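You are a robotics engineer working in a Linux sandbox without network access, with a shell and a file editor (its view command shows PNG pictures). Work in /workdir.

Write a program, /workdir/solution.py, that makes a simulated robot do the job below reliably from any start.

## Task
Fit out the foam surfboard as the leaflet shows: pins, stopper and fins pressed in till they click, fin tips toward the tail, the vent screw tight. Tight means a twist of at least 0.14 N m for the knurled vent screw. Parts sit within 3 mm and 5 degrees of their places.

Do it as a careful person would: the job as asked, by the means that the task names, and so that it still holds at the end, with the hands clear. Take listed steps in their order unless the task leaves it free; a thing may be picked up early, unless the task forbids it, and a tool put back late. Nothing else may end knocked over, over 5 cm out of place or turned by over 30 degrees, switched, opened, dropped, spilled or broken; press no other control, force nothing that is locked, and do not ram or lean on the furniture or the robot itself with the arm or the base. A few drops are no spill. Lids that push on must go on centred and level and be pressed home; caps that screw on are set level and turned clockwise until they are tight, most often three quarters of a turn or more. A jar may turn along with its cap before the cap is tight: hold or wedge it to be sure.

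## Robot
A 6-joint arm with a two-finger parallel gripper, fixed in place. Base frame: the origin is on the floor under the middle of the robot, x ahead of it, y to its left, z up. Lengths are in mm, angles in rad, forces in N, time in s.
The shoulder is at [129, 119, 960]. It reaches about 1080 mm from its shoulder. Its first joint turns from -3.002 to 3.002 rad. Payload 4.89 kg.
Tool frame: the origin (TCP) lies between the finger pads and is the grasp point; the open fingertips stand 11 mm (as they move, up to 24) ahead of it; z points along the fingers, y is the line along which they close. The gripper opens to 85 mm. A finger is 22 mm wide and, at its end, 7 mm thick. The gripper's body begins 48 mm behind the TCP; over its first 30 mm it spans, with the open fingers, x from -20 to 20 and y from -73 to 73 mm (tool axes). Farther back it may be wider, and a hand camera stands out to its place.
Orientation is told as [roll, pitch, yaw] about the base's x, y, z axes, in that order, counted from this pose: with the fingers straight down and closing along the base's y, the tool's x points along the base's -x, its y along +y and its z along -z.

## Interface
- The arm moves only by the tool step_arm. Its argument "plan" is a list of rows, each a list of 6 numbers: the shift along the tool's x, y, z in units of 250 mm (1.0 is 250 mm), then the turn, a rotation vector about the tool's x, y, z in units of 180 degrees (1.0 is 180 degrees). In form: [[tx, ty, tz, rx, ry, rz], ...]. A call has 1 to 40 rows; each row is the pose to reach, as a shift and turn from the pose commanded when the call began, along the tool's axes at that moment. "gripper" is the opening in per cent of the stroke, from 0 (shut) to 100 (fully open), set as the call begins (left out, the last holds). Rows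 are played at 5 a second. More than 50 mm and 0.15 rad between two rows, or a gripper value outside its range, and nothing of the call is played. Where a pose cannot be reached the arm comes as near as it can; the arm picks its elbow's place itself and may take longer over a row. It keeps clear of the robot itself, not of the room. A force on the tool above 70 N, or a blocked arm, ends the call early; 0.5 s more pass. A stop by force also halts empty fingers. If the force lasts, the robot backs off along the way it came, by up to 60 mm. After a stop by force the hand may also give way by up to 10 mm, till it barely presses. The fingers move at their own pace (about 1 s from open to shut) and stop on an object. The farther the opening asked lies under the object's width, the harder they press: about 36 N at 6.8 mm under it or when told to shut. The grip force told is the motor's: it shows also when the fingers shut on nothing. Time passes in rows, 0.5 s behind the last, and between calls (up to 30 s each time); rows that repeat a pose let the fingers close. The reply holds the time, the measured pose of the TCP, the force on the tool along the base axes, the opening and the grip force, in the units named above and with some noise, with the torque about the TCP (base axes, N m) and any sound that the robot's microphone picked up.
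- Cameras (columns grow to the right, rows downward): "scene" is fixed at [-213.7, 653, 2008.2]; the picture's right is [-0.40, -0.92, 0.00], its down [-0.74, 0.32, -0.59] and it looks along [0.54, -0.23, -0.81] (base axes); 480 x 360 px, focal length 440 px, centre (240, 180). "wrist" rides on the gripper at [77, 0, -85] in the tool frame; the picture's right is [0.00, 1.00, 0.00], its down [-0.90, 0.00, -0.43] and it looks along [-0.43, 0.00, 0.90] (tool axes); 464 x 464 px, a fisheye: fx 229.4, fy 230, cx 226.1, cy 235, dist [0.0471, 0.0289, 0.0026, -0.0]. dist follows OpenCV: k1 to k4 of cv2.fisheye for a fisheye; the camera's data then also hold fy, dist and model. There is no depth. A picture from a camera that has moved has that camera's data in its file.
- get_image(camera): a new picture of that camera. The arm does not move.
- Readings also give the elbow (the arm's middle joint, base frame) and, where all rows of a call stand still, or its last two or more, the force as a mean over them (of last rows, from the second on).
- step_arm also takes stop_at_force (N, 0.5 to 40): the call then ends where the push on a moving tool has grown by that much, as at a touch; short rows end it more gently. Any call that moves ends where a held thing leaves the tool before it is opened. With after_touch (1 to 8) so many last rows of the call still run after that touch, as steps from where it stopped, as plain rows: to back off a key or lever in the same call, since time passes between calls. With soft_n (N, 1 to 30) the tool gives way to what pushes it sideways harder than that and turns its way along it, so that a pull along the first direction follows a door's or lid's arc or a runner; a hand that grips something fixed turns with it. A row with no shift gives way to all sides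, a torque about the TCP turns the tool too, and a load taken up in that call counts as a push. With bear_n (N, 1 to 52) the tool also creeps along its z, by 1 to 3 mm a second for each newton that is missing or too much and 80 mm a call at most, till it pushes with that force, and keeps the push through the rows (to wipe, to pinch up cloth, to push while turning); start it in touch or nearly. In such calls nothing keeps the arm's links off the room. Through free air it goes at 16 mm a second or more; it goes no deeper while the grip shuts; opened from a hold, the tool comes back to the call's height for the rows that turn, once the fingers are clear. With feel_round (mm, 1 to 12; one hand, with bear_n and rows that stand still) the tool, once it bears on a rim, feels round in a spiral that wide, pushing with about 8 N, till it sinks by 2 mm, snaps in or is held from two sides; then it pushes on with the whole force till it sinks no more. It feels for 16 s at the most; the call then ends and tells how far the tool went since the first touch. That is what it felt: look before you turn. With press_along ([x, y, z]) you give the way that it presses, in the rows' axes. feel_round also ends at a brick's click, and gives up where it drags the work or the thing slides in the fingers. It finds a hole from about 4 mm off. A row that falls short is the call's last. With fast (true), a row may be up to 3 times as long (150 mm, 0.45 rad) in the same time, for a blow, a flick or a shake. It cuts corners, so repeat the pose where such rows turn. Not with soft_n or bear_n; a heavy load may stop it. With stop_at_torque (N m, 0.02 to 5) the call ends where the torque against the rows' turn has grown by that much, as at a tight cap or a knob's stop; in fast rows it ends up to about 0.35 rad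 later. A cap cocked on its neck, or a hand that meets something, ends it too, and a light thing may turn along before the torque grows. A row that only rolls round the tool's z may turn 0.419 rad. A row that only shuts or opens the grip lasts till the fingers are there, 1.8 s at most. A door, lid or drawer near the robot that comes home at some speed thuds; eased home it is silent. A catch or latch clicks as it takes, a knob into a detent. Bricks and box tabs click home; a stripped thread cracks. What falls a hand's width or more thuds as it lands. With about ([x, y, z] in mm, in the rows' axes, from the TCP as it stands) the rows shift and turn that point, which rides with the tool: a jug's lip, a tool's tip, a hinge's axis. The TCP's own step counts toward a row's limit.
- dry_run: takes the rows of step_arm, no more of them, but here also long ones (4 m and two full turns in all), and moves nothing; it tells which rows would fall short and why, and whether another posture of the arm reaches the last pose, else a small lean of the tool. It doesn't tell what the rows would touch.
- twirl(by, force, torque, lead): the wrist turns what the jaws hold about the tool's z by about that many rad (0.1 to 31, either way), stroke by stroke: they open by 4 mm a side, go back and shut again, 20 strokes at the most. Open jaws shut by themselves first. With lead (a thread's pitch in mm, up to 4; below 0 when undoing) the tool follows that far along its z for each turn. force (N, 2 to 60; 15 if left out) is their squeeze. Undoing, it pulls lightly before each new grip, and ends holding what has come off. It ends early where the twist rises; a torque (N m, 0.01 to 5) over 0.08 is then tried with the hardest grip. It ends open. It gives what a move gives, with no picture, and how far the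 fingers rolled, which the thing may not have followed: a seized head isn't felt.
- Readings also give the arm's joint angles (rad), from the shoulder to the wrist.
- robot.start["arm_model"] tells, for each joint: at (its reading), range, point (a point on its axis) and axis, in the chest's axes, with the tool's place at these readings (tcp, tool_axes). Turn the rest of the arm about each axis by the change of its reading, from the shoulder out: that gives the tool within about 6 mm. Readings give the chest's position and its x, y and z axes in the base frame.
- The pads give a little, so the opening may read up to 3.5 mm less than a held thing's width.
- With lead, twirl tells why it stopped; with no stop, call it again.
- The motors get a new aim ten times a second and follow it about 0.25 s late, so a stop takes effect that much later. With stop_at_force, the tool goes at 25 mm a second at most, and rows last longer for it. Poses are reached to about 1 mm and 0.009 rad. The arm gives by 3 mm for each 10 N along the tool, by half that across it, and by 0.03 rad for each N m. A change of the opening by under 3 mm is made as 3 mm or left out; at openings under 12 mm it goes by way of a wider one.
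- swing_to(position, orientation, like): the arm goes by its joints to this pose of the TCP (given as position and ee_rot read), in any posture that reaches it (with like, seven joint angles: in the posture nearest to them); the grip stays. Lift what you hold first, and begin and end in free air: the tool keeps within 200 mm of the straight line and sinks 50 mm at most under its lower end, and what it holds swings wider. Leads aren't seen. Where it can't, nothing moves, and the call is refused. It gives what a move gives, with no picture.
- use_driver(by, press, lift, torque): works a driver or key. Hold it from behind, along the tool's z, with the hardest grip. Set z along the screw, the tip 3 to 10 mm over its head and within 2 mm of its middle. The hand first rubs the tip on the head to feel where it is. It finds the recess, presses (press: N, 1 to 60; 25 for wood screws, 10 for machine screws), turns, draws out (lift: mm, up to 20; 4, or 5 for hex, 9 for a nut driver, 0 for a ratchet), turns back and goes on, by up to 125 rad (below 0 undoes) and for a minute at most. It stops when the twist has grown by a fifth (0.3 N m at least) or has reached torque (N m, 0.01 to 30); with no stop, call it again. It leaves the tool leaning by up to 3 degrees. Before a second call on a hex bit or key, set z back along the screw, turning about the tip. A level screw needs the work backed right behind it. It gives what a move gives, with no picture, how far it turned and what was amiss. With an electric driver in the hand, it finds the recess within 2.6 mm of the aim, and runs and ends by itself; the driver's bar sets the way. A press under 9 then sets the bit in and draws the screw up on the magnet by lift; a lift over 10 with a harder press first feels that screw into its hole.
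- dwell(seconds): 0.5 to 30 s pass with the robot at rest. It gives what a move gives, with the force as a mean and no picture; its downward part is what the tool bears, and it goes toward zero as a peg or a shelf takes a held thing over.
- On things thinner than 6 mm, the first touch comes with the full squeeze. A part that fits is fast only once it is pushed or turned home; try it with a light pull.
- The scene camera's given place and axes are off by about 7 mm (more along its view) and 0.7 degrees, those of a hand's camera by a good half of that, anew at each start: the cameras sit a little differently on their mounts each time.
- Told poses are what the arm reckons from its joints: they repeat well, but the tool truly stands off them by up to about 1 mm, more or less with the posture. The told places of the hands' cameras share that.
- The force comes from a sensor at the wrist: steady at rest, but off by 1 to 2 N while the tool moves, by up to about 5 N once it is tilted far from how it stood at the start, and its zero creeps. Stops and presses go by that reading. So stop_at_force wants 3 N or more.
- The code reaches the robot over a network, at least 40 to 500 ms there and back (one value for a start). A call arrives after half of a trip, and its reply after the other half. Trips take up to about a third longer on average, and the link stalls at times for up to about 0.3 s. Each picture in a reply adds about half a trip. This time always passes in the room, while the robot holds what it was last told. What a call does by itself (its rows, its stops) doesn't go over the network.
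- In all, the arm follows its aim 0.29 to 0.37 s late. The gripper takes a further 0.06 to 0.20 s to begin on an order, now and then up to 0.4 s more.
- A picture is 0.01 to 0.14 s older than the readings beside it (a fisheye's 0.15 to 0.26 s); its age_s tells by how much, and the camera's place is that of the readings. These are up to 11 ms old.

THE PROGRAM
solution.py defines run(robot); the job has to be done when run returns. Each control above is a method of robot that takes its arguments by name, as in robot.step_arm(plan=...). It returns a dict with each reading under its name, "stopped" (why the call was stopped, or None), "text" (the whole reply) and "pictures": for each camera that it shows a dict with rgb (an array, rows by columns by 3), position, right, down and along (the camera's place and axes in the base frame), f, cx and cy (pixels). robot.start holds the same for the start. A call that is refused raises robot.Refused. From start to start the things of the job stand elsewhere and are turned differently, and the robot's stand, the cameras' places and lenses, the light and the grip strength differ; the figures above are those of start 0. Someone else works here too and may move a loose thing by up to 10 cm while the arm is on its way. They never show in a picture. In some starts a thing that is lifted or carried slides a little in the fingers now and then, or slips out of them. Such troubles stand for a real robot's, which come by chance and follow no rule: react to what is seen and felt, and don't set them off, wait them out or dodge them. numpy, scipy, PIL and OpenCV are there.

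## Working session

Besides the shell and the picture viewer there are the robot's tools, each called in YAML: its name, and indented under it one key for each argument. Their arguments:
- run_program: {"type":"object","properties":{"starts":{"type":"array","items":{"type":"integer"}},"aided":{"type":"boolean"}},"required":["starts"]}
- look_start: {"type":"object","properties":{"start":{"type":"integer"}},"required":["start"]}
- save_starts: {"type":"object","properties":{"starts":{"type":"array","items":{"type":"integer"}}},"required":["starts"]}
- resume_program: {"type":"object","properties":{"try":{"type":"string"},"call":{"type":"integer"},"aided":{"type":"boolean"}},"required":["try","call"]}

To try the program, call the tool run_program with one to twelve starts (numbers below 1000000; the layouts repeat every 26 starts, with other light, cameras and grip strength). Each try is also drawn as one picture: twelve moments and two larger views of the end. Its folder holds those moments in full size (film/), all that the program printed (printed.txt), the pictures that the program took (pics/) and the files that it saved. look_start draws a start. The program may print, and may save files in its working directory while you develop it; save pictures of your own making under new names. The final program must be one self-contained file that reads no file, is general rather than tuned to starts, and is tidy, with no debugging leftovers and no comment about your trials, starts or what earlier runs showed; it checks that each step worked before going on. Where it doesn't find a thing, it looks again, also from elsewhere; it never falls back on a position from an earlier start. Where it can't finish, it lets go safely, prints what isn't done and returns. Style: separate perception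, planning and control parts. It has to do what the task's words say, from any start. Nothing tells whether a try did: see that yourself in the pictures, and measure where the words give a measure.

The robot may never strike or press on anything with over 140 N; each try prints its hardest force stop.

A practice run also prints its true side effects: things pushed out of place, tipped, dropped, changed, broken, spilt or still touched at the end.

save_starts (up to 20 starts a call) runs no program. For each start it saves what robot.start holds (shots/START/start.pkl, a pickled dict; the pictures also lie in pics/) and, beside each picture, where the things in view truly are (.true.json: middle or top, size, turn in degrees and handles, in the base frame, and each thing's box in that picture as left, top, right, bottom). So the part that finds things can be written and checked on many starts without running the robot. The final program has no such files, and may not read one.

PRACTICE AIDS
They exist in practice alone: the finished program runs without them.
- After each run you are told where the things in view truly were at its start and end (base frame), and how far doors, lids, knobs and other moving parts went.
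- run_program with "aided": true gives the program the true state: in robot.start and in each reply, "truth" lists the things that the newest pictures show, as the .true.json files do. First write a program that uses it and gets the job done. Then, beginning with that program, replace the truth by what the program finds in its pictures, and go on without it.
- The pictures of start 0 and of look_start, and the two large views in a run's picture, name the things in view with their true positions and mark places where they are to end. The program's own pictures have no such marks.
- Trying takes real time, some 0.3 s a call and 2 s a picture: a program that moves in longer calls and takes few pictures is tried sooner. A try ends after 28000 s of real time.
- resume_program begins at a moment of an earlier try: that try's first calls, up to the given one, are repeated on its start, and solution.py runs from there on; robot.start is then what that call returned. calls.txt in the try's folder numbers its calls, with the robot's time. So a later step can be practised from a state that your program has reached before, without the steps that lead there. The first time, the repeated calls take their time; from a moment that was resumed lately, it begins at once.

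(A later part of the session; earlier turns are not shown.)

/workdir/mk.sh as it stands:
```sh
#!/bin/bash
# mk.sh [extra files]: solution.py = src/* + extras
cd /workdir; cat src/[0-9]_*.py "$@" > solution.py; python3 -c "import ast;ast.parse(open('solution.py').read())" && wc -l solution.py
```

resume_program:
  try: "040_start207"
  call: 534
  aided: true

```text
start 207: the program ran to its end; ended at 1075 s after 93 calls; force stops 0; side effects: none; picture: runs/050_start207/film.png
truly, at the start (base frame, mm): fin box middle [472.0, 565.0, 752.0], turned -48.0 degrees; fin box middle [345.0, 577.0, 752.0], turned -43.0 degrees; fin box middle [253.0, 666.0, 752.0], turned -54.0 degrees; push pin middle [733.0, 174.0, 765.0], turned -45.0 degrees; push pin middle [775.0, 132.0, 765.0], turned -45.0 degrees; push pin middle [768.0, 209.0, 765.0], turned -45.0 degrees; push pin middle [810.0, 167.0, 765.0], turned -45.0 degrees; push pin middle [803.0, 245.0, 765.0], turned -45.0 degrees; knurled vent screw middle [842.0, 284.0, 769.0], turned -45.0 degrees; leash stopper middle [885.0, 241.0, 768.0], turned -45.0 degrees; centre fin middle [404.0, 757.0, 810.0], turned -45.0 degrees; side fin middle [446.0, 715.0, 805.0], turned -45.0 degrees; side fin middle [489.0, 672.0, 805.0], turned -45.0 degrees
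truly, at the end (base frame, mm): fin box middle [752.0, 395.0, 826.0], turned -45.0 degrees; fin box middle [581.0, 397.0, 826.0], turned -45.0 degrees; fin box middle [579.0, 568.0, 826.0], turned -45.0 degrees; push pin middle [535.0, 351.0, 835.0], turned -45.0 degrees; push pin middle [797.0, 441.0, 835.0], turned -45.0 degrees; push pin middle [534.0, 523.0, 835.0], turned -45.0 degrees; push pin middle [706.0, 350.0, 835.0], turned -45.0 degrees; push pin middle [626.0, 442.0, 835.0], turned -45.0 degrees; push pin middle [624.0, 613.0, 835.0], turned -45.0 degrees; knurled vent screw middle [690.0, 506.0, 831.0], turned -43.0 degrees; leash stopper middle [609.0, 312.0, 830.0], turned -45.0 degrees; centre fin middle [573.0, 390.0, 886.0], turned -45.0 degrees; side fin middle [572.0, 561.0, 881.0], turned -45.0 degrees; side fin middle [745.0, 388.0, 881.0], turned -45.0 degrees
held true-prior ([13.2, 0.2, 1.0], 3)
centre fin: the centre fin went in aslant
held true-prior ([0.2, 0.3, -0.6], 0)
centre fin: the centre fin went in aslant
held true-prior ([0.4, 0.5, 0.7], 1)
The board is fitted out.
```

```bash
cd /workdir && echo "RUN='040_start207'; GX=0; PEEK=True" > tmp/cfg.py; ./mk.sh dev/log.py dev/t1.py tmp/cfg.py dev/res.py
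```

```text
2052 solution.py
```

resume_program:
  try: "040_start207"
  call: 534
  aided: true

```text
start 207: the program ran to its end; ended at 993 s after 37 calls; force stops 0; side effects: none; picture: runs/051_start207/film.png
truly, at the start (base frame, mm): fin box middle [472.0, 565.0, 752.0], turned -48.0 degrees; fin box middle [345.0, 577.0, 752.0], turned -43.0 degrees; fin box middle [253.0, 666.0, 752.0], turned -54.0 degrees; push pin middle [733.0, 174.0, 765.0], turned -45.0 degrees; push pin middle [775.0, 132.0, 765.0], turned -45.0 degrees; push pin middle [768.0, 209.0, 765.0], turned -45.0 degrees; push pin middle [810.0, 167.0, 765.0], turned -45.0 degrees; push pin middle [803.0, 245.0, 765.0], turned -45.0 degrees; knurled vent screw middle [842.0, 284.0, 769.0], turned -45.0 degrees; leash stopper middle [885.0, 241.0, 768.0], turned -45.0 degrees; centre fin middle [404.0, 757.0, 810.0], turned -45.0 degrees; side fin middle [446.0, 715.0, 805.0], turned -45.0 degrees; side fin middle [489.0, 672.0, 805.0], turned -45.0 degrees
truly, at the end (base frame, mm): fin box middle [752.0, 395.0, 826.0], turned -45.0 degrees; fin box middle [580.0, 397.0, 826.0], turned -45.0 degrees; fin box middle [579.0, 568.0, 826.0], turned -45.0 degrees; push pin middle [535.0, 351.0, 835.0], turned -45.0 degrees; push pin middle [797.0, 441.0, 835.0], turned -45.0 degrees; push pin middle [534.0, 523.0, 835.0], turned -45.0 degrees; push pin middle [706.0, 350.0, 835.0], turned -45.0 degrees; push pin middle [626.0, 442.0, 835.0], turned -45.0 degrees; push pin middle [624.0, 613.0, 835.0], turned -45.0 degrees; knurled vent screw middle [690.0, 506.0, 831.0], turned -43.0 degrees; leash stopper middle [609.0, 312.0, 830.0], turned -45.0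 degrees; centre fin middle [573.0, 390.0, 886.0], turned -45.0 degrees; side fin middle [572.0, 561.0, 881.0], turned -45.0 degrees; side fin middle [745.0, 388.0, 881.0], turned -45.0 degrees
held true-prior ([1.3, 0.1, 0.0], 0)
The board is fitted out.
```

```bash
cd /workdir
grep -E "touch_down|bear_n|= examine|> move|= take" runs/050_start207/log.txt | cut -c1-150 | sed 's/mean force.*heard/heard/; s/mean force.*//'
```

```text
= examine q0.96 centre fin [139.9, 380.0, -68.1] h-0.1 lean0.0 true-est ([0.9, 0.2, -0.1], 0)
> move fit tilt [-0.0, -0.0] yaw-0 -> [0.0, 0.0] yaw-0 at [0.0, 0.0, 8.0] w7  0s
= take centre fin [139.9, 379.8, -68.1] h-0.3 lean0.0 true-est ([0.9, 0.4, -0.1], 0)
= touch_down [0.0, 0.0, 0.0] depth -1.5 true ([13.1, 0.5, 0.3], 3)
 #24 step_arm 13 {'bear_n': 24} t 978.0 p [-9.4 -0.1 75.5] F [-5.7, -3.1, 21.3] T [0.49, -0.29, -0.04] w 4.9 
= examine q0.98 centre fin [13.4, -0.2, 16.0] h-0.5 lean15.8 true-est ([-11.9, 0.7, -4.2], 16)
> move fit tilt [0.0, -16.0] yaw-1 -> [0.0, 0.0] yaw-0 at [0.0, 0.0, 8.0] w7  0s
= take centre fin [13.4, -0.2, 16.0] h-0.5 lean15.8 true-est ([-11.9, 0.7, -4.2], 16)
= touch_down [0.0, 0.0, 0.0] depth 1.1 true ([4.9, -0.1, 0.9], 0)
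 #52 step_arm 13 {'bear_n': 24} t 1018.7 p [-10.7  -0.5  71.8] F [-7.6, -6.2, 22.3] T [0.36, -0.2, 0.02] w 5.2 
= examine q0.94 centre fin [11.8, -0.6, 14.8] h-0.0 lean14.4 true-est ([-11.0, 0.4, -3.0], 15)
> move fit tilt [0.0, -14.0] yaw-0 -> [0.0, 0.0] yaw-0 at [0.0, 0.0, 8.0] w7  0s
= take centre fin [11.9, -0.6, 14.9] h-0.0 lean14.5 true-est ([-11.0, 0.3, -3.1], 15)
= touch_down [0.0, 0.0, 0.0] depth 9.1 true ([1.3, -0.6, 0.9], 1)
 #80 step_arm 13 {'bear_n': 24} t 1058.9 p [-9.4  0.4 63.2] F [-6.1, -3.6, 23.5] T [0.06, 0.07, 0.03] w 5.6 heard: 
```

```bash
cd /workdir && cat mk.sh && wc -l src/*.py && cat src/1_geometry.py src/2_models.py
```

```text
#!/bin/bash
# mk.sh [extra files]: solution.py = src/* + extras
cd /workdir; cat src/[0-9]_*.py "$@" > solution.py; python3 -c "import ast;ast.parse(open('solution.py').read())" && wc -l solution.py
  174 src/1_geometry.py
  225 src/2_models.py
  121 src/3_views.py
  134 src/4_board.py
  237 src/5_parts.py
  459 src/6_planning.py
  364 src/7_control.py
  230 src/8_job.py
 1944 total
"""Fit out a foam surfboard as its leaflet shows.

The order is: three fin boxes, six pins, the vent screw, the leash stopper,
two side fins, the centre fin. Everything is found with the wrist camera.

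Lengths are in mm, angles in rad and poses are 4 x 4 matrices. Once the board
is found, all poses are in the board's frame: the origin lies on the deck in
the middle of the centre pocket, x points to the nose and z up.
"""
import itertools
import math
from collections import Counter
from contextlib import suppress
from copy import copy
from dataclasses import dataclass, replace
from functools import cached_property, lru_cache

import cv2
import numpy as np
from scipy import ndimage
from scipy.optimize import least_squares, minimize
from scipy.spatial import ConvexHull
from scipy.spatial.transform import Rotation

# =============================================================================
# Geometry
# =============================================================================

X, Y, Z = np.eye(3)
DOWN = np.diag([-1.0, 1.0, -1.0])


def unit(vectors):
    return vectors / (np.linalg.norm(vectors, axis=-1, keepdims=True) + 1e-12)


def turn(vector):
    return Rotation.from_rotvec(vector).as_matrix()


def turn_vector(rotation):
    return Rotation.from_matrix(rotation).as_rotvec()


def wrap(angle):
    return (angle + math.pi) % (2 * math.pi) - math.pi


def pose(position=(0, 0, 0), rotation=np.eye(3)):
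    matrix = np.eye(4)
    matrix[:3, :3], matrix[:3, 3] = rotation, position
    return matrix


def inverse(frame):
    return pose(-frame[:3, 3] @ frame[:3, :3], frame[:3, :3].T)


def place(frame, points):
    return points @ frame[:3, :3].T + frame[:3, 3]


def shifted(frame, shift):
    return pose(frame[:3, 3] + shift, frame[:3, :3])


def nudged(frame, change):
    """The frame after a shift and a turn along its own axes."""
    return frame @ pose(change[:3], turn(change[3:]))


def distance(first, second):
    return float(np.linalg.norm(first[:3, 3] - second[:3, 3]))


def lean(frame):
    """The angle between a frame's z and the vertical."""
    return math.acos(np.clip(frame[2, 2], -1, 1))


def heading(frame):
    return math.atan2(frame[1, 0] - frame[0, 1], frame[0, 0] + frame[1, 1])


def swing(start, end):
    """The smallest rotation that takes one direction into another."""
    axis = np.cross(start, end)
    return turn(unit(axis) * math.atan2(np.linalg.norm(axis), start @ end))


class Solid:
    """A convex body, known by its corners and by the planes of its faces."""

    def __init__(self, corners, planes=None):
        self.corners = np.asarray(corners, float)
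        if planes is None:
            planes = np.unique(ConvexHull(self.corners).equations.round(5), axis=0)
        self.planes = planes

    def placed(self, frame):
        return Solid(place(frame, self.corners), self.planes @ inverse(frame))

    @cached_property
    def bounds(self):
        return self.corners.min(axis=0), self.corners.max(axis=0)

    def gap(self, points):
        """How far points lie outside it, at the least; negative inside."""
        return (points @ self.planes[:, :3].T + self.planes[:, 3]).max(axis=-1)

    def entry(self, eye, rays, margin=0.0):
        """Where rays from an eye enter it, in ray lengths; infinite for a miss."""
        height = self.planes[:, :3] @ eye + self.planes[:, 3] - margin
        slope = rays @ self.planes[:, :3].T
        slope = np.where(np.abs(slope) < 1e-9, 1e-9, slope)
        crossing = -height / slope
        enter = np.where(slope < 0, crossing, 0).max(axis=-1)
        leave = np.where(slope > 0, crossing, np.inf).min(axis=-1)
        return np.where(enter < leave, enter, np.inf)

    def outline(self, eye, spacing):
        """Points on its silhouette, `spacing` rad apart, and the way out at each."""
        rays = self.corners - eye
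        axis = unit(unit(rays).mean(axis=0))
        flat = rays @ swing(Z, axis)[:, :2] / np.maximum(rays @ axis, 1e-3)[:, None]
        ring = rays[cv2.convexHull(flat.astype(np.float32), returnPoints=False).ravel()]
        sides = np.roll(ring, -1, axis=0) - ring
        spans = np.linalg.norm(np.roll(unit(ring), -1, axis=0) - unit(ring), axis=1)
        ends = np.cumsum(spans)
        count = max(8, int(ends[-1] / spacing))
        marks = (np.arange(count) + 0.5) * ends[-1] / count
        index = np.searchsorted(ends, marks)
        share = 1 - (ends[index] - marks) / spans[index]
        points = ring[index] + sides[index] * share[:, None]
        return points + eye, unit(np.cross(sides[index], points))


def block(low, high):
    return Solid(list(itertools.product(*zip(low, high))))


def prism(outline, bottom, top):
    return Solid([(x, y, z) for x, y in outline for z in (bottom, top)])


def lathe(profile, sides=24):
    """A round body about z from its (radius, height) pairs."""
    angles = np.arange(sides) * 2 * math.pi / sides
    return Solid([(r * math.cos(a), r * math.sin(a), z) for r, z in profile for a in angles])


def lattice(low, high, step):
    """Evenly spaced points that fill a box, as an array of x by y by z by 3."""
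    axes = [np.linspace(a, b, max(1, round((b - a) / step) + 1)) for a, b in zip(low, high)]
    return np.stack(np.meshgrid(*axes, indexing="ij"), axis=-1)


def gap_to(solids, points):
    return np.min([solid.gap(points) for solid in solids], axis=0)


def skin(solids, step):
    """Points that cover the faces of some solids, about `step` apart."""
    points = []
    for solid in solids:
        for a, b, c in solid.corners[ConvexHull(solid.corners).simplices]:
            count = math.ceil(2 * max(np.linalg.norm(side) for side in (b - a, c - a, c - b)) / step)
            points += [a + (i * (b - a) + j * (c - a)) / count
                       for i in range(count + 1) for j in range(count + 1 - i)]
    points = np.array(points)
    _, kept = np.unique(np.rint(points / step), axis=0, return_index=True)
    return np.vstack([points[kept]] + [solid.corners for solid in solids])


# =============================================================================
# Models: the hand, the parts and the board
# =============================================================================

CAMERA = np.array([77.0, 0.0, -85.0])
FULL_OPENING = 85.0
FLANGE = 8.0


def fingertip(opening):
    """How far the fingertips stand ahead of the TCP: the fingers swing on links."""
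    return math.sqrt(57.5 ** 2 - (opening / 2 - 5.7) ** 2) - 33


def hand_solids(opening):
    """The fingers, their links and the gripper's body, in the tool's frame."""
    y, z = opening / 2, fingertip(opening)
    knuckle = 61 + 8 * math.sin(opening / FULL_OPENING * math.pi / 2)
    back = -68 - opening / 4
    links = [
        (11.0, [(y, z), (y + 7, z), (y + 14, z - 38), (y, z - 38)]),
        (11.0, [(y + 6, z - 36), (y + 14, z - 36), (y + 33, z - 48), (y + 33, z - 57), (y + 6, z - 52)]),
        (19.5, [(y + 5, z - 46), (y + 18, z - 44), (19, -88), (4, -84)]),
        (12.0, [(y + 33, z - 48), (y + 20, z - 50), (30, -98), (knuckle, back - 12), (knuckle + 4, back)]),
    ]
    solids = [Solid([(x, side * a, b) for x in (-half, half) for a, b in shape])
              for half, shape in links for side in (-1, 1)]
    palm = [(x, a, -54) for x in (-20, 20) for a in (-22, 22)]
    body = lathe([(39, -72), (39, -150)], sides=12)
    return solids + [Solid(np.vstack([palm, body.corners]))]


@lru_cache(maxsize=None)
def hand_balls(opening):
    """The hand with its camera and mounting as balls: their centres and radii."""
    points = skin(hand_solids(opening), 8)
    balls = [(*CAMERA + (4, 0, -9), 27), (55, 0, -112, 18), (0, 0, -165, 46), (0, 0, -200, 48)]
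    balls = np.vstack([np.column_stack([points, np.zeros(len(points))]), balls])
    return balls[:, :3], balls[:, 3]


@dataclass(frozen=True)
class Grip:
    """Where the pads can meet a part: the point between them and the line along which they close."""
    point: tuple
    axis: tuple
    width: float
    cost: float = 0.0
    loose: bool = False     # the part may swing round as the pads close
    thin: bool = False      # sharp edges, which hold only with the fingers square to the part's face


@dataclass(frozen=True, eq=False)
class Kind:
    """A sort of part. Its origin is the middle of the face that it is seated on."""
    name: str
    form: str       # "box", "plug" (a round head on a shank) or "fin"
    colour: str
    solids: tuple
    height: float   # above its origin
    depth: float    # below its origin
    tips: float     # the height of the fingertips when it is held for fitting
    grips: tuple    # the one for fitting first
    rests: tuple    # the tilts that it can lie at, as rotation vectors; upright first
    lays: tuple     # the tilts and heights to let it go at on the deck; the most upright first
    symmetry: int   # how many turns about its z leave it as it was

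    @property
    def width(self):
        return self.grips[0].width

    @cached_property
    def corners(self):
        return np.vstack([solid.corners for solid in self.solids])

    @cached_property
    def skin(self):
        return skin(self.solids, 6)

    def alike(self, frame):
        """All the poses that look like this one."""
        return [frame @ pose(rotation=turn(Z * 2 * math.pi * k / self.symmetry)) for k in range(self.symmetry)]


def box_kind():
    outline = [(a * x, b * y) for x, y in ((78, 8), (69, 17)) for a in (-1, 1) for b in (-1, 1)]
    solids = (prism(outline, 0, FLANGE), block((-50, -11, -16), (50, 11, 0)))
    grips = [Grip((x, 0, 4), (0, 1, 0), 34, abs(x) / 100) for x in (0, -20, 20, -40, 40, -58, 58)]
    grips += [Grip((x, 0, -12), (0, 1, 0), 22, 0.5 + abs(x) / 100) for x in (0, -35, 35)]
    grips += [Grip((x, 8, -4), (0, 0, 1), 24, 0.5 + abs(x) / 100) for x in (0, -35, 35)]
    grips += [Grip((x, 10, 4), (0, 0, 1), FLANGE, 1.0) for x in (-65, 65)]
    return Kind("fin box", "box", "black", solids, height=FLANGE, depth=16, tips=-4, grips=tuple(grips),
                rests=(0 * X, 1.22 * X, -1.22 * X, math.pi * X), symmetry=2,
                lays=((0 * X, 1), (0.35 * X, 0), (0.48 * X, 0), (1.22 * X, 1), (0.8 * Y, 1), (1.1 * Y, 1),
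                      (math.pi * X, 1)))


def plug_kind(name, colour, head, height, shank, depth):
    solids = (lathe([(head / 2, 0), (head / 2, height - 1), (head / 2 - 1, height)]),
              lathe([(shank / 2, 0), (shank / 2, 2 - depth), (shank / 2 - 1.2, -depth)], sides=12))
    leaning = math.atan2(depth, (head - shank) / 2 + 1.2)
    grips = [Grip((0, 0, height / 2), (0, 1, 0), head)]
    for angle in np.array([4, 3, -3, 1, -1, 2, -2]) * math.pi / 8:
        axis = np.array([0, math.cos(angle), math.sin(angle)])
        spread = np.vstack([solid.corners for solid in solids[:1 + (abs(angle) > 1)]]) @ axis
        middle = (spread.max() + spread.min()) / 2 / axis[2]
        grips.append(Grip((0, 0, middle), tuple(axis), np.ptp(spread), len(grips) / 5, loose=True))
    return Kind(name, "plug", colour, solids, height, depth, tips=1.5, grips=tuple(grips),
                rests=(0 * Y, leaning * Y, math.pi / 2 * Y, math.pi * Y), symmetry=24,
                lays=((math.pi / 2 * Y, 1), (math.pi * Y, 1)))


def fin_kind(name, colour, height):
    """A swept blade on a tab; each section is (share of the height, rear edge, front edge)."""
    sections = [(0, -46.4, 49), (0.17, -40.5, 42.4), (0.32, -39.3, 33), (0.48, -41.9, 22.2),
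                (0.67, -50.4, 4.2), (0.82, -61.3, -17.7), (0.94, -69, -42.2), (0.995, -66.5, -57.5)]

    def blade(first, last):
        return Solid([(x, side * y, share * height)
                      for share, rear, front in sections[first:last + 1] for side in (-1, 1)
                      for x, y in ((rear, 0.6), ((rear + 2 * front) / 3, 3.5 - share), (front, 1.2))])

    solids = [blade(*span) for span in ((0, 1), (1, 2), (2, 3), (3, 4), (4, 7))]
    solids.append(block((-38.5, -3.2, -15), (38.5, 3.2, 0)))
    grips = [Grip((0, 0, 48), (0, 1, 0), 7)]
    for (low, rear, _), (high, _, front) in (sections[3:5], sections[2:4]):
        span = np.array([front - rear, 0, (high - low) * height])
        middle = (rear, 0, low * height) + span / 2
        grips.append(Grip(tuple(middle), tuple(unit(span)), np.linalg.norm(span) + 7, 0.5, thin=True))
    return Kind(name, "fin", colour, tuple(solids), height, depth=15, tips=32, grips=tuple(grips),
                rests=(0 * X, math.pi / 2 * X, -math.pi / 2 * X, 0.25 * Y, -0.25 * Y), symmetry=1,
                lays=((math.pi / 2 * X, 2),))


BOX = box_kind()
PIN = plug_kind("pin", "red", 18, 13, 6, 20)
VENT = plug_kind("vent screw", "brass", 27.5, 14, 10, 12)
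STOPPER = plug_kind("leash stopper", "green", 30, 14, 12, 14)
SIDE_FIN = fin_kind("side fin", "teal", 100)
CENTRE_FIN = fin_kind("centre fin", "orange", 110)

POCKETS = {"centre": (0, 0), "left": (120, 122), "right": (120, -122)}
HOLES = {f"{name} {end}": (x + offset, y) for name, (x, y) in POCKETS.items()
         for end, offset in (("rear", -64), ("front", 64))}
VENT_RING, LEASH_RING = (155, 0), (-40, -80)
OPENINGS = [*POCKETS.values(), *HOLES.values(), VENT_RING, LEASH_RING]
CIRCLES = [(*hole, 3.5) for hole in HOLES.values()] + [(*VENT_RING, 16), (*LEASH_RING, 17)]
FLAT_SPOTS = [(235, 0), (235, 70), (235, -70), (60, 62), (60, -62), (-45, 70)]
DECK = [(-105, 100), (-93, 117), (-50, 135), (0, 151), (50, 166), (100, 178), (150, 188),
        (200, 196), (250, 202), (380, 211), (700, 211)]
BOARD = Solid([(x - (bulge if x < 0 else 0), side * (y + bulge), z) for x, y in DECK
               for side in (-1, 1) for bulge, z in ((0, 0), (6, -12), (6, -32), (-6, -60))])


@dataclass(eq=False)
class Part:
    kind: Kind
    pose: np.ndarray
    held: bool = False
    home: np.ndarray = None     # where it stood in its holder

    @property
    def stands(self):
        return lean(self.pose) < 0.36

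    @property
    def may_be_sunk(self):
        """Whether what lies below its origin may be hidden in a holder."""
        return not self.held and self.stands

    @property
    def position(self):
        return self.pose[:3, 3]

    @property
    def middle(self):
        return place(self.pose, Z * self.kind.height / 2)

    @property
    def bottom(self):
        return place(self.pose, self.kind.corners)[:, 2].min()

    @property
    def draught(self):
        """How far it may reach down into a holder; that is more when it stands aslant."""
        return self.position[2] - self.bottom if self.stands else self.kind.depth

    @property
    def exposed(self):
        """Points of its skin that cannot lie in a holder."""
        points = self.kind.skin
        return place(self.pose, points[points[:, 2] >= 0] if self.may_be_sunk else points)

    @property
    def solids(self):
        return [solid.placed(self.pose) for solid in self.kind.solids]


@dataclass(eq=False)
class Seat:
    name: str
    kind: Kind
    pose: np.ndarray
    part: Part = None   # set once the part is fast

    def holds(self, part):
        """Whether a part stands in this seat's opening, however deep."""
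        x, y, z = part.position - self.pose[:3, 3]
        aligned = any(abs(wrap(heading(frame))) < 0.15 for frame in part.kind.alike(part.pose))
        return (part.kind is self.kind and aligned and lean(part.pose) < (0.04 if self.kind.form == "fin" else 0.15)
                and math.hypot(x, y) < 3 and -4 < z < self.kind.depth - 4)


def leaflet():
    """The places to be filled, in the order of the leaflet's steps."""
    def seat(name, kind, spot, height):
        return Seat(name, kind, pose((*spot, height)))

    return ([seat(f"{name} fin box", BOX, spot, 0) for name, spot in POCKETS.items()]
            + [seat(f"{name} pin", PIN, spot, FLANGE) for name, spot in HOLES.items()]
            + [seat("vent screw", VENT, VENT_RING, 0), seat("leash stopper", STOPPER, LEASH_RING, 0)]
            + [seat(f"{name} fin", SIDE_FIN, POCKETS[name], FLANGE) for name in ("right", "left")]
            + [seat("centre fin", CENTRE_FIN, POCKETS["centre"], FLANGE)])
```

```bash
cd /workdir && cat src/3_views.py src/4_board.py
```

```text
# =============================================================================
# Perception: pictures
# =============================================================================

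FAR = 5000.0


def ramp(values, zero, one):
    return np.clip((values - zero) / (one - zero), 0, 1)


class Camera:
    """The wrist camera's lens, and what is learnt about its mount and its colours."""

    def __init__(self, picture):
        self.focal = np.array([picture["f"], picture.get("fy", picture["f"])])
        self.centre = np.array([picture["cx"], picture["cy"]])
        self.distortion = np.r_[np.asarray(picture["dist"], float)[::-1], 1.0]
        self.size = np.array(picture["rgb"].shape[1::-1])
        self.mount = np.eye(4)
        self.white = np.full(3, 220, np.float32)

    def pixels(self, rays):
        radius = np.hypot(rays[..., 0], rays[..., 1]) + 1e-9
        angle = np.arctan2(radius, rays[..., 2])
        scale = angle * np.polyval(self.distortion, angle ** 2) / radius
        return rays[..., :2] * scale[..., None] * self.focal + self.centre

    def rays(self, pixels):
        flat = (pixels - self.centre) / self.focal
        radius = np.linalg.norm(flat, axis=-1, keepdims=True)
        angles = np.linspace(0, 1.5, 600)
        angle = np.interp(radius, angles * np.polyval(self.distortion, angles ** 2), angles)
        return np.concatenate([unit(flat) * np.sin(angle), np.cos(angle)], axis=-1)

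    def covers(self, pixels):
        """Whether pixels lie in the picture and inside the fisheye's circle."""
        inside = ((pixels >= 3) & (pixels <= self.size - 4)).all(axis=-1)
        return inside & (np.linalg.norm(pixels - self.centre, axis=-1) < 0.55 * self.size[0])


class View:
    """One picture with the poses of the camera and the tool that took it."""

    def __init__(self, camera, picture, frame, tool, opening):
        self.camera, self.tool, self.opening = camera, tool, opening
        self.rgb = picture["rgb"].astype(np.float32)
        axes = np.column_stack([picture["right"], picture["down"], picture["along"]])
        self.told = inverse(frame) @ pose(picture["position"], Rotation.from_matrix(axes).as_matrix())
        self.pose = self.told @ camera.mount
        self.maps = {}

    @property
    def eye(self):
        return self.pose[:3, 3]

    def project(self, points):
        return self.camera.pixels((points - self.eye) @ self.pose[:3, :3])

    def rays(self, pixels):
        return self.camera.rays(pixels) @ self.pose[:3, :3].T

    @cached_property
    def hand(self):
        return [solid.placed(self.tool) for solid in hand_solids(self.opening)]

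    def depths(self, solids=()):
        """For each pixel, how far the view is free of the hand and of these solids."""
        width, height = self.camera.size
        pixels = lattice((1.5, 1.5), (width - 2.5, height - 2.5), 4).transpose(1, 0, 2)
        rays = self.rays(pixels)
        depth = np.where(self.camera.covers(pixels), FAR, 0)
        for solid, margin in [(s, 2.0) for s in self.hand] + [(s, 0.0) for s in solids]:
            depth = np.minimum(depth, solid.entry(self.eye, rays, margin))
        return cv2.resize(depth.astype(np.float32), (width, height), interpolation=cv2.INTER_NEAREST)

    @cached_property
    def clear(self):
        """1 where the picture shows the room, 0 where it shows the hand or nothing."""
        return (self.depths() == FAR).astype(np.float32)

    def sees(self, pixels):
        return sample(self.clear, pixels) > 0.9

    def likeness(self, colour):
        if colour not in self.maps:
            white = self.camera.white
            balanced = np.minimum(cv2.GaussianBlur(self.rgb, (0, 0), 0.7) / white, 255 / white.max())
            self.maps[colour] = colour_likeness(balanced, colour).astype(np.float32)
        return self.maps[colour]


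def sample(image, pixels):
    """The image's values at any array of pixel positions."""
    flat = pixels.reshape(-1, 2)
    count = len(flat)
    rows = np.zeros((count // 512 + 1, 512, 2), np.float32)
    rows.reshape(-1, 2)[:count] = flat
    values = cv2.remap(image, rows, None, cv2.INTER_LINEAR)
    return values.reshape(-1, *image.shape[2:])[:count].reshape(pixels.shape[:-1] + image.shape[2:])


def colour_likeness(rgb, colour):
    """From 0 to 1: how much each pixel looks like a part's colour; the deck is (1, 1, 1)."""
    red, green, blue = np.moveaxis(np.log(rgb + 0.035), -1, 0)
    warm, yellow = red - green, green - blue
    if colour == "red":
        return ramp(warm - yellow, 0.15, 0.4) * ramp(warm, 0.25, 0.45)
    if colour == "brass":
        return (ramp(yellow - 1.5 * warm, 0.15, 0.35) * ramp(warm, -0.15, -0.03)
                * ramp(warm - 0.3 * yellow, 0.28, 0.15))
    if colour == "orange":
        return (ramp(warm - 0.33 * np.minimum(yellow, 0.8), 0.17, 0.28)
                * ramp(warm - yellow, 0.6, 0.35))
    if colour == "green":
        return ramp(warm, -0.03, -0.15) * ramp(yellow, 0.08, 0.22)
    if colour == "teal":
        return ramp(warm - 0.6 * yellow, -0.03, -0.14) * ramp(yellow, 0.42, 0.3) * ramp(yellow, -0.24, -0.14)
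    return ramp(rgb.max(axis=-1), 0.62, 0.48) * ramp(warm + yellow, 0.38, 0.2) * ramp(warm, -0.25, -0.12)


# =============================================================================
# Perception: the board, and the camera's mount
# =============================================================================

def deck_pattern():
    """Points of the deck in and around its openings, and whether each is bare white."""
    around = [(math.cos(a), math.sin(a)) for a in np.arange(8) * math.pi / 4]
    dark = [np.add(ring, np.multiply(way, 9)) for ring in (VENT_RING, LEASH_RING) for way in around]
    bare = [np.add(ring, np.multiply(way, 27)) for ring in (VENT_RING, LEASH_RING) for way in around]
    for spot, x in itertools.product(POCKETS.values(), (-42, -14, 14, 42)):
        dark += [np.add(spot, (x, y)) for y in (-7, 7)]
        bare += [np.add(spot, (x, y)) for y in (-20, 20)]
    bare += [(x, y) for x in (20, 80, 200) for y in (-60, 60)]
    points = np.column_stack([dark + bare, np.zeros(len(dark) + len(bare))])
    return points, np.arange(len(points)) >= len(dark)


def board_pose(numbers):
    return pose(numbers[:3], turn(Z * numbers[3]))


def spot_board(view, heights):
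    """The board's pose from one picture, or None: its pattern is tried round each green spot."""
    points, bare = deck_pattern()
    blue = cv2.GaussianBlur(view.rgb[..., 2], (0, 0), 1.0)
    shade = np.minimum(blue / (cv2.dilate(blue, np.ones((31, 31))) + 1), 0.9)

    def match(spots):
        pixels = view.project(spots)
        weight = view.sees(pixels) + 1e-6
        weight /= weight.sum(axis=-1, keepdims=True)
        seen, meant = (v - (v * weight).sum(axis=-1, keepdims=True) for v in (sample(shade, pixels), bare))
        spread = np.sqrt((weight * seen ** 2).sum(axis=-1) * (weight * meant ** 2).sum(axis=-1))
        share = (weight > 1e-4).mean(axis=-1)
        return (weight * seen * meant).sum(axis=-1) / (spread + 1e-3) * np.minimum(1, share / 0.8)

    count, _, stats, centres = cv2.connectedComponentsWithStats(
        (view.likeness("green") * view.clear > 0.5).astype(np.uint8))
    yaws = np.arange(240) * math.pi / 120
    turned = np.array([(points - (*LEASH_RING, 0)) @ turn(Z * yaw).T for yaw in yaws])
    best, found = 0.68, None
    for index in sorted(range(1, count), key=lambda i: -stats[i, cv2.CC_STAT_AREA])[:10]:
        ray = view.rays(centres[index])
        if stats[index, cv2.CC_STAT_AREA] < 15 or ray[2] > -0.4:
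            continue
        rings = view.eye + np.outer((heights - view.eye[2]) / ray[2], ray)
        scores = match(rings[:, None, None] + turned)
        level, yaw = np.unravel_index(scores.argmax(), scores.shape)
        guess = np.r_[rings[level] - turn(Z * yaws[yaw]) @ (*LEASH_RING, 0), yaws[yaw]]
        fit = minimize(lambda numbers: -match(place(board_pose(numbers), points)), guess,
                       method="Nelder-Mead",
                       options={"initial_simplex": guess + np.eye(5, 4) * (4, 4, 8, 0.02), "maxfev": 150})
        if -fit.fun > best:
            best, found = -fit.fun, board_pose(fit.x)
    return found


def find_circle(view, centre, radius, reach):
    """The pixel at the middle of a dark disc of the deck that lies near `centre`, or None."""
    blue, step = np.ascontiguousarray(view.rgb[..., 2]), 0.5
    half = round(1.5 * radius + 1)
    disc = np.linalg.norm(lattice((-half, -half), (half, half), step), axis=-1) > radius
    span = np.array([half + reach, half + reach, 0])
    patch = sample(blue, view.project(centre + lattice(-span, span, step)[:, :, 0]))
    scores = cv2.matchTemplate(patch, disc.astype(np.float32), cv2.TM_CCOEFF_NORMED)
    if scores.max() < 0.7:
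        return None
    centre = centre + np.r_[np.array(np.unravel_index(scores.argmax(), scores.shape)) * step - reach, 0]
    angles = np.arange(32) * math.pi / 16
    spokes = np.column_stack([np.cos(angles), np.sin(angles), np.zeros(32)])
    radii = radius + np.arange(-25, 26) / 10
    terms = spokes + Z
    for _ in range(2):
        pixels = view.project(centre + spokes[:, None] * radii[:, None])
        if not view.sees(pixels).all():
            return None
        rise = ndimage.gaussian_filter1d(sample(blue, pixels), 5, axis=1, order=1, mode="nearest")
        edges = radii[rise.argmax(axis=1)]
        fit = least_squares(lambda x: terms @ x - edges, (0, 0, radius), loss="soft_l1", f_scale=0.2)
        centre = centre + (*fit.x[:2], 0)
    return view.project(centre) if fit.fun.std() < 0.5 else None


def calibrate(views):
    """Fit the board's pose and the camera's mount to the deck's holes and rings.

    The views are in the frame of a rough guess at the board. Gives both poses,
    or None if too few circles agree.
    """
    circles = np.array(CIRCLES, float)
    centres = circles * (1, 1, 0)
    camera = views[0].camera
    looseness = np.array([50, 50, 50, 0.5, 8, 8, 8, 0.02, 0.02, 0.02])
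    numbers = np.zeros(10)

    def mounted(numbers):
        for view in views:
            view.pose = nudged(view.told @ camera.mount, numbers[4:])
        return place(board_pose(numbers), centres)

    def misses(numbers):
        spots = mounted(numbers)
        shown = {view: view.project(spots) for view in views}
        errors = [shown[view][index] - pixel for view, index, pixel in sightings]
        return np.r_[np.ravel(errors), 0.3 * numbers / looseness]

    for reach in (18, 6, 3):
        spots = mounted(numbers)
        sightings = [(view, index, find_circle(view, spots[index], circles[index, 2], reach))
                     for view in views for index in range(len(circles))]
        sightings = [sighting for sighting in sightings if sighting[2] is not None]
        if len(sightings) < 2.5 * len(views):
            return None
        for scale in (3.0, 0.4):
            fit = least_squares(misses, numbers, loss="cauchy", f_scale=scale, x_scale=looseness)
            numbers = fit.x
    if len(sightings) < 4 * len(views) or np.median(np.abs(fit.fun)) > 0.4:
        return None
    return board_pose(numbers), nudged(camera.mount, numbers[4:])


def deck_white(views):
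    """The colour of the bare deck; its hue is taken where the picture is not burnt out."""
    points, bare = deck_pattern()
    colours = []
    for view in views:
        pixels = view.project(points[bare])
        colours.append(sample(view.rgb, pixels)[view.sees(pixels)])
    colours = np.vstack(colours)
    peaks = colours.max(axis=1)
    sound = colours[peaks <= max(245, np.percentile(peaks, 10))]
    return (np.median(sound / sound[:, 2:], axis=0) * np.median(colours[:, 2])).astype(np.float32)
```

```bash
cd /workdir && cat src/5_parts.py
```

```text
# =============================================================================
# Perception: the parts
# =============================================================================

GOOD_FIT = 0.6


@dataclass
class Fit:
    pose: np.ndarray
    quality: float  # the share of the visible outline that lies on edges of the right colour
    doubt: float    # how far it could still be shifted along its x or y

    @property
    def good(self):
        return self.quality > GOOD_FIT and self.doubt < 1.5


def visible_outline(part, view, others):
    """The points of a part's silhouette that nothing hides, and the way out at each in the picture."""
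    solids = part.solids
    points, ways = [], []
    for solid in solids:
        rim, way = solid.outline(view.eye, 2.0 / view.camera.focal[0])
        free = np.ones(len(rim), bool)
        for other in solids:
            if other is not solid:
                free &= np.isinf(other.entry(view.eye, rim + 0.5 * way - view.eye, 0.3))
        points.append(rim[free])
        ways.append(way[free])
    points, ways = np.vstack(points), np.vstack(ways)
    pixels = view.project(points)
    free = view.camera.covers(pixels)
    if part.may_be_sunk:
        free &= place(inverse(part.pose), points)[:, 2] > -0.5
    for other in view.hand + list(others):
        free &= other.entry(view.eye, points - view.eye, 1.0) > 0.995
    return points[free], unit(view.project(points + 0.2 * ways) - pixels)[free]


def find_edges(view, colour, pixels, ways, reach):
    """Along each way: how many pixels off the part's colour ends, and how clearly it does."""
    offsets = np.arange(-reach - 3, reach + 3.1, 0.5)
    lines = pixels[:, None] + ways[:, None] * offsets[:, None]
    across = (ways @ [[0, 1], [-1, 0]])[:, None]
    colours = sum(sample(view.rgb, lines + k * across) for k in (-1, 0, 1)) / 3
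    slope = ndimage.gaussian_filter1d(colours, 1.4, axis=1, order=1)
    contrast = np.linalg.norm(slope / (colours.mean(axis=1, keepdims=True) + 15), axis=-1)[:, 6:-6]
    like = ndimage.uniform_filter1d(sample(view.likeness(colour), lines), 3, axis=1)
    ending = np.clip(like[:, 2:-10] - like[:, 10:-2], 0, 1)
    offsets = offsets[6:-6]
    best = (contrast * (ending + 0.05) * (1 - 0.4 * (offsets / reach) ** 2))[:, 1:-1].argmax(axis=1) + 1
    rows = np.arange(len(best))
    before, peak, after = (contrast[rows, best + k] for k in (-1, 0, 1))
    refined = np.clip(0.5 * (after - before) / np.maximum(2 * peak - before - after, 1e-6), -1, 1)
    return offsets[best] + 0.5 * refined, ramp(ending[rows, best], 0.05, 0.5) * ramp(peak, 0.005, 0.03)


def fit_part(part, views, slack, others=(), reaches=(7, 5, 3, 2, 2), axes=None):
    """Move a part's model onto its outline in the views.

    `slack` says how far it may be from where it is thought to be: three shifts
    and three turns, along its own axes or those given.
    """
    axes = part.pose if axes is None else axes
    slack, change = np.asarray(slack, float), np.zeros(6)

    def moved(change):
        return nudged(axes, change) @ inverse(axes) @ part.pose

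    for reach in reaches:
        current = replace(part, pose=moved(change))
        probes = [moved(change + step) @ inverse(current.pose) for step in np.eye(6) * 1e-3]
        rows = []
        for view in views:
            points, ways = visible_outline(current, view, others)
            if len(points):
                pixels = view.project(points)
                slopes = [((view.project(place(probe, points)) - pixels) * ways).sum(axis=1) * 1e3
                          for probe in probes]
                rows.append(np.column_stack([*slopes, *find_edges(view, part.kind.colour, pixels, ways, reach)]))
        if not rows:
            return Fit(part.pose, 0.0, FAR)
        rows = np.vstack(rows)
        slopes, offsets, clarity = rows[:, :6], rows[:, 6], rows[:, 7]
        step = np.zeros(6)
        for scale in (reach, reach / 2, reach / 3, reach / 3):
            weights = clarity / (1 + ((offsets - slopes @ step) / scale) ** 2)
            step = np.linalg.solve(slopes.T * weights @ slopes + np.diag(slack ** -2.0),
                                   slopes.T @ (weights * offsets) - change / slack ** 2)
        change += step
    support = clarity * ramp(np.abs(offsets - slopes @ step), 1.6, 0.8)
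    firmness = support @ np.minimum(slopes[:, :2] ** 2, 4) + slack[:2] ** -2.0
    return Fit(moved(change), float(support.sum() / max(len(support), 16)), float(firmness.min() ** -0.5))


def slack_of(kind, shift, tilt, spin):
    return np.array([shift, shift, shift, tilt, tilt, 1e-4 if kind.form == "plug" else spin])


def levelled(kind, frame):
    """The pose at the nearest tilt that the part can rest at."""
    up = frame[2, :3]
    ups = np.array([turn(rest)[2] for rest in kind.rests])
    if kind.form == "plug":
        ups = ups[:, 2:] * Z + np.abs(ups[:, :1]) * unit(up * (1, 1, 0))
    return frame @ pose(rotation=swing(ups[(ups @ up).argmax()], up))


def settled(kind, frame, height):
    """The pose in which a part comes to rest on a level surface."""
    level = levelled(kind, frame)
    return shifted(level, Z * (height - place(level, kind.corners)[:, 2].min()))


def fit_resting(part, views, others):
    """Fit a part whose tilt is unknown.

    A tilt that it can rest at is preferred, most of all where shadows blur the outline: down on the bench,
    and round a black box.
    """
    kind = part.kind
    free = fit_part(part, views, slack_of(kind, 8, 0.1, 0.2), others)
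    if free.quality < 0.4 * GOOD_FIT:
        return free
    if free.quality < 0.85:
        free = fit_part(Part(kind, free.pose), views, slack_of(kind, 8, 0.15, 0.2), others)
    resting = Part(kind, levelled(kind, free.pose))
    level = fit_part(resting, views, slack_of(kind, 6, 1e-3, 0.1), others, (4, 3, 2, 2))
    allowance = 0.25 if level.good and (kind is BOX or free.pose[2, 3] < -20) else 0.07
    return level if level.quality > free.quality - allowance else free


def plausible(part, solids, floors):
    """Whether a part rests on something, and is sunk into nothing but a holder or an opening of the deck."""
    points = place(part.pose, part.kind.skin)
    if part.position[2] < -20:
        sunk = part.kind is not BOX
    else:
        sunk = any(math.dist(part.position[:2], spot) < 25 for spot in OPENINGS)
    if gap_to(solids + floors, part.exposed if sunk else points).min() < -5:
        return False
    gaps, lowered = (gap_to(solids + floors, points - Z * fall) for fall in (0, 9))
    return not floors or bool((lowered < np.minimum(gaps, 0) - 1).any())


class ColourVolume:
    """A stretch of space with what several views show of each of its cells."""

    def __init__(self, views, low, high, step, solids, floors):
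        self.views, self.solids, self.floors, self.step = views, solids, floors, step
        counts = np.ceil(np.subtract(high, low) / step)
        self.cells = lattice(low, low + counts * step, step).astype(np.float32)
        self.pixels = [view.project(self.cells).astype(np.float32) for view in views]
        self.visible = [np.linalg.norm(self.cells - view.eye, axis=-1) < sample(view.depths(solids), pixels) + 4
                        for view, pixels in zip(views, self.pixels)]

    def likeness(self, colour):
        total = sum(sample(view.likeness(colour), pixels) * visible
                    for view, pixels, visible in zip(self.views, self.pixels, self.visible))
        return (total / np.maximum(sum(self.visible), 2)) ** 2

    def guesses(self, kind, rests):
        """Poses at which the part's shape stands out in its colour, the likeliest first."""
        likeness = self.likeness(kind.colour)
        seeds = np.argwhere(likeness > 0.3)
        seeds = seeds[::len(seeds) // 40000 + 1]
        if not len(seeds):
            return []
        border = math.ceil(np.linalg.norm(np.ptp(kind.corners, axis=0) + 24) / self.step)
        likeness = np.pad(likeness, border, mode="edge")
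        strides = np.array(likeness.strides) // likeness.itemsize
        starts = (seeds + border) @ strides

        def mean_at(points):
            return likeness.ravel()[starts[:, None] + np.rint(points / self.step).astype(int) @ strides].mean(axis=1)

        found = []
        for rest in map(turn, rests):
            inside, outside = probes(kind, rest[2, 2] > 0.9)
            middle = inside.mean(axis=0)
            span, step = {"plug": (360, 20), "box": (180, 7.5), "fin": (360, 7.5)}[kind.form]
            round_about_z = kind.form == "plug" and abs(rest[2, 2]) > 0.99
            rotations = [turn(Z * math.radians(yaw)) @ rest for yaw in np.arange(0, 1 if round_about_z else span, step)]
            scores = np.array([mean_at((inside - middle) @ r.T) - 0.7 * mean_at((outside - middle) @ r.T)
                               for r in rotations])
            best, which = scores.max(axis=0), scores.argmax(axis=0)
            while best.max() > 0.12:
                index = best.argmax()
                rotation, centre = rotations[which[index]], self.cells[tuple(seeds[index])]
                found.append((best[index], pose(centre - rotation @ middle, rotation)))
                best[np.linalg.norm(seeds - seeds[index], axis=1) * self.step < 18] = 0
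        return [frame for _, frame in sorted(found, key=lambda item: -item[0])]

    def fits(self, kind, rests, known, wanted):
        """Good fits of parts of a kind that are not among the known ones."""
        fits, certain = [], []

        def is_new(frame):
            return not any(overlap(Part(kind, frame), other) for other in known + certain)

        for guess in filter(is_new, self.guesses(kind, rests)[:6 * wanted + 5 * len(rests) ** 2]):
            fit = fit_resting(Part(kind, guess), self.views, self.solids)
            if fit.good and is_new(fit.pose) and plausible(Part(kind, fit.pose), self.solids, self.floors):
                fits.append(fit)
                if fit.quality > 0.9:
                    certain.append(Part(kind, fit.pose))
            if len(certain) == wanted:
                break
        return fits


def probes(kind, sunk):
    """Points inside a part, and points close round it; if it may be sunk, only those above its origin."""
    points = lattice(kind.corners.min(axis=0) - 12, kind.corners.max(axis=0) + 12, 2).reshape(-1, 3)
    points = np.random.default_rng(0).permutation(points[points[:, 2] > 0] if sunk else points)
    gaps = gap_to(kind.solids, points)
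    return points[gaps < -1][:70], points[(gaps > 4) & (gaps < 9)][:70]


def find_parts(volumes, kind, rests, known, wanted):
    """New parts of a kind, the best fits first; the search ends when `wanted` of them are certain."""
    fits = [fit for volume in volumes for fit in volume.fits(kind, rests, known, wanted)]
    parts = []
    for fit in sorted(fits, key=lambda fit: -fit.quality):
        part = Part(kind, fit.pose)
        if not any(overlap(part, other) for other in known + parts):
            parts.append(part)
    return parts


def overlap(part, other):
    """Whether two parts of one kind are so close that they must be the same."""
    return part.kind is other.kind and (
        min(gap_to(other.solids, part.middle), gap_to(part.solids, other.middle)) < 6)
```

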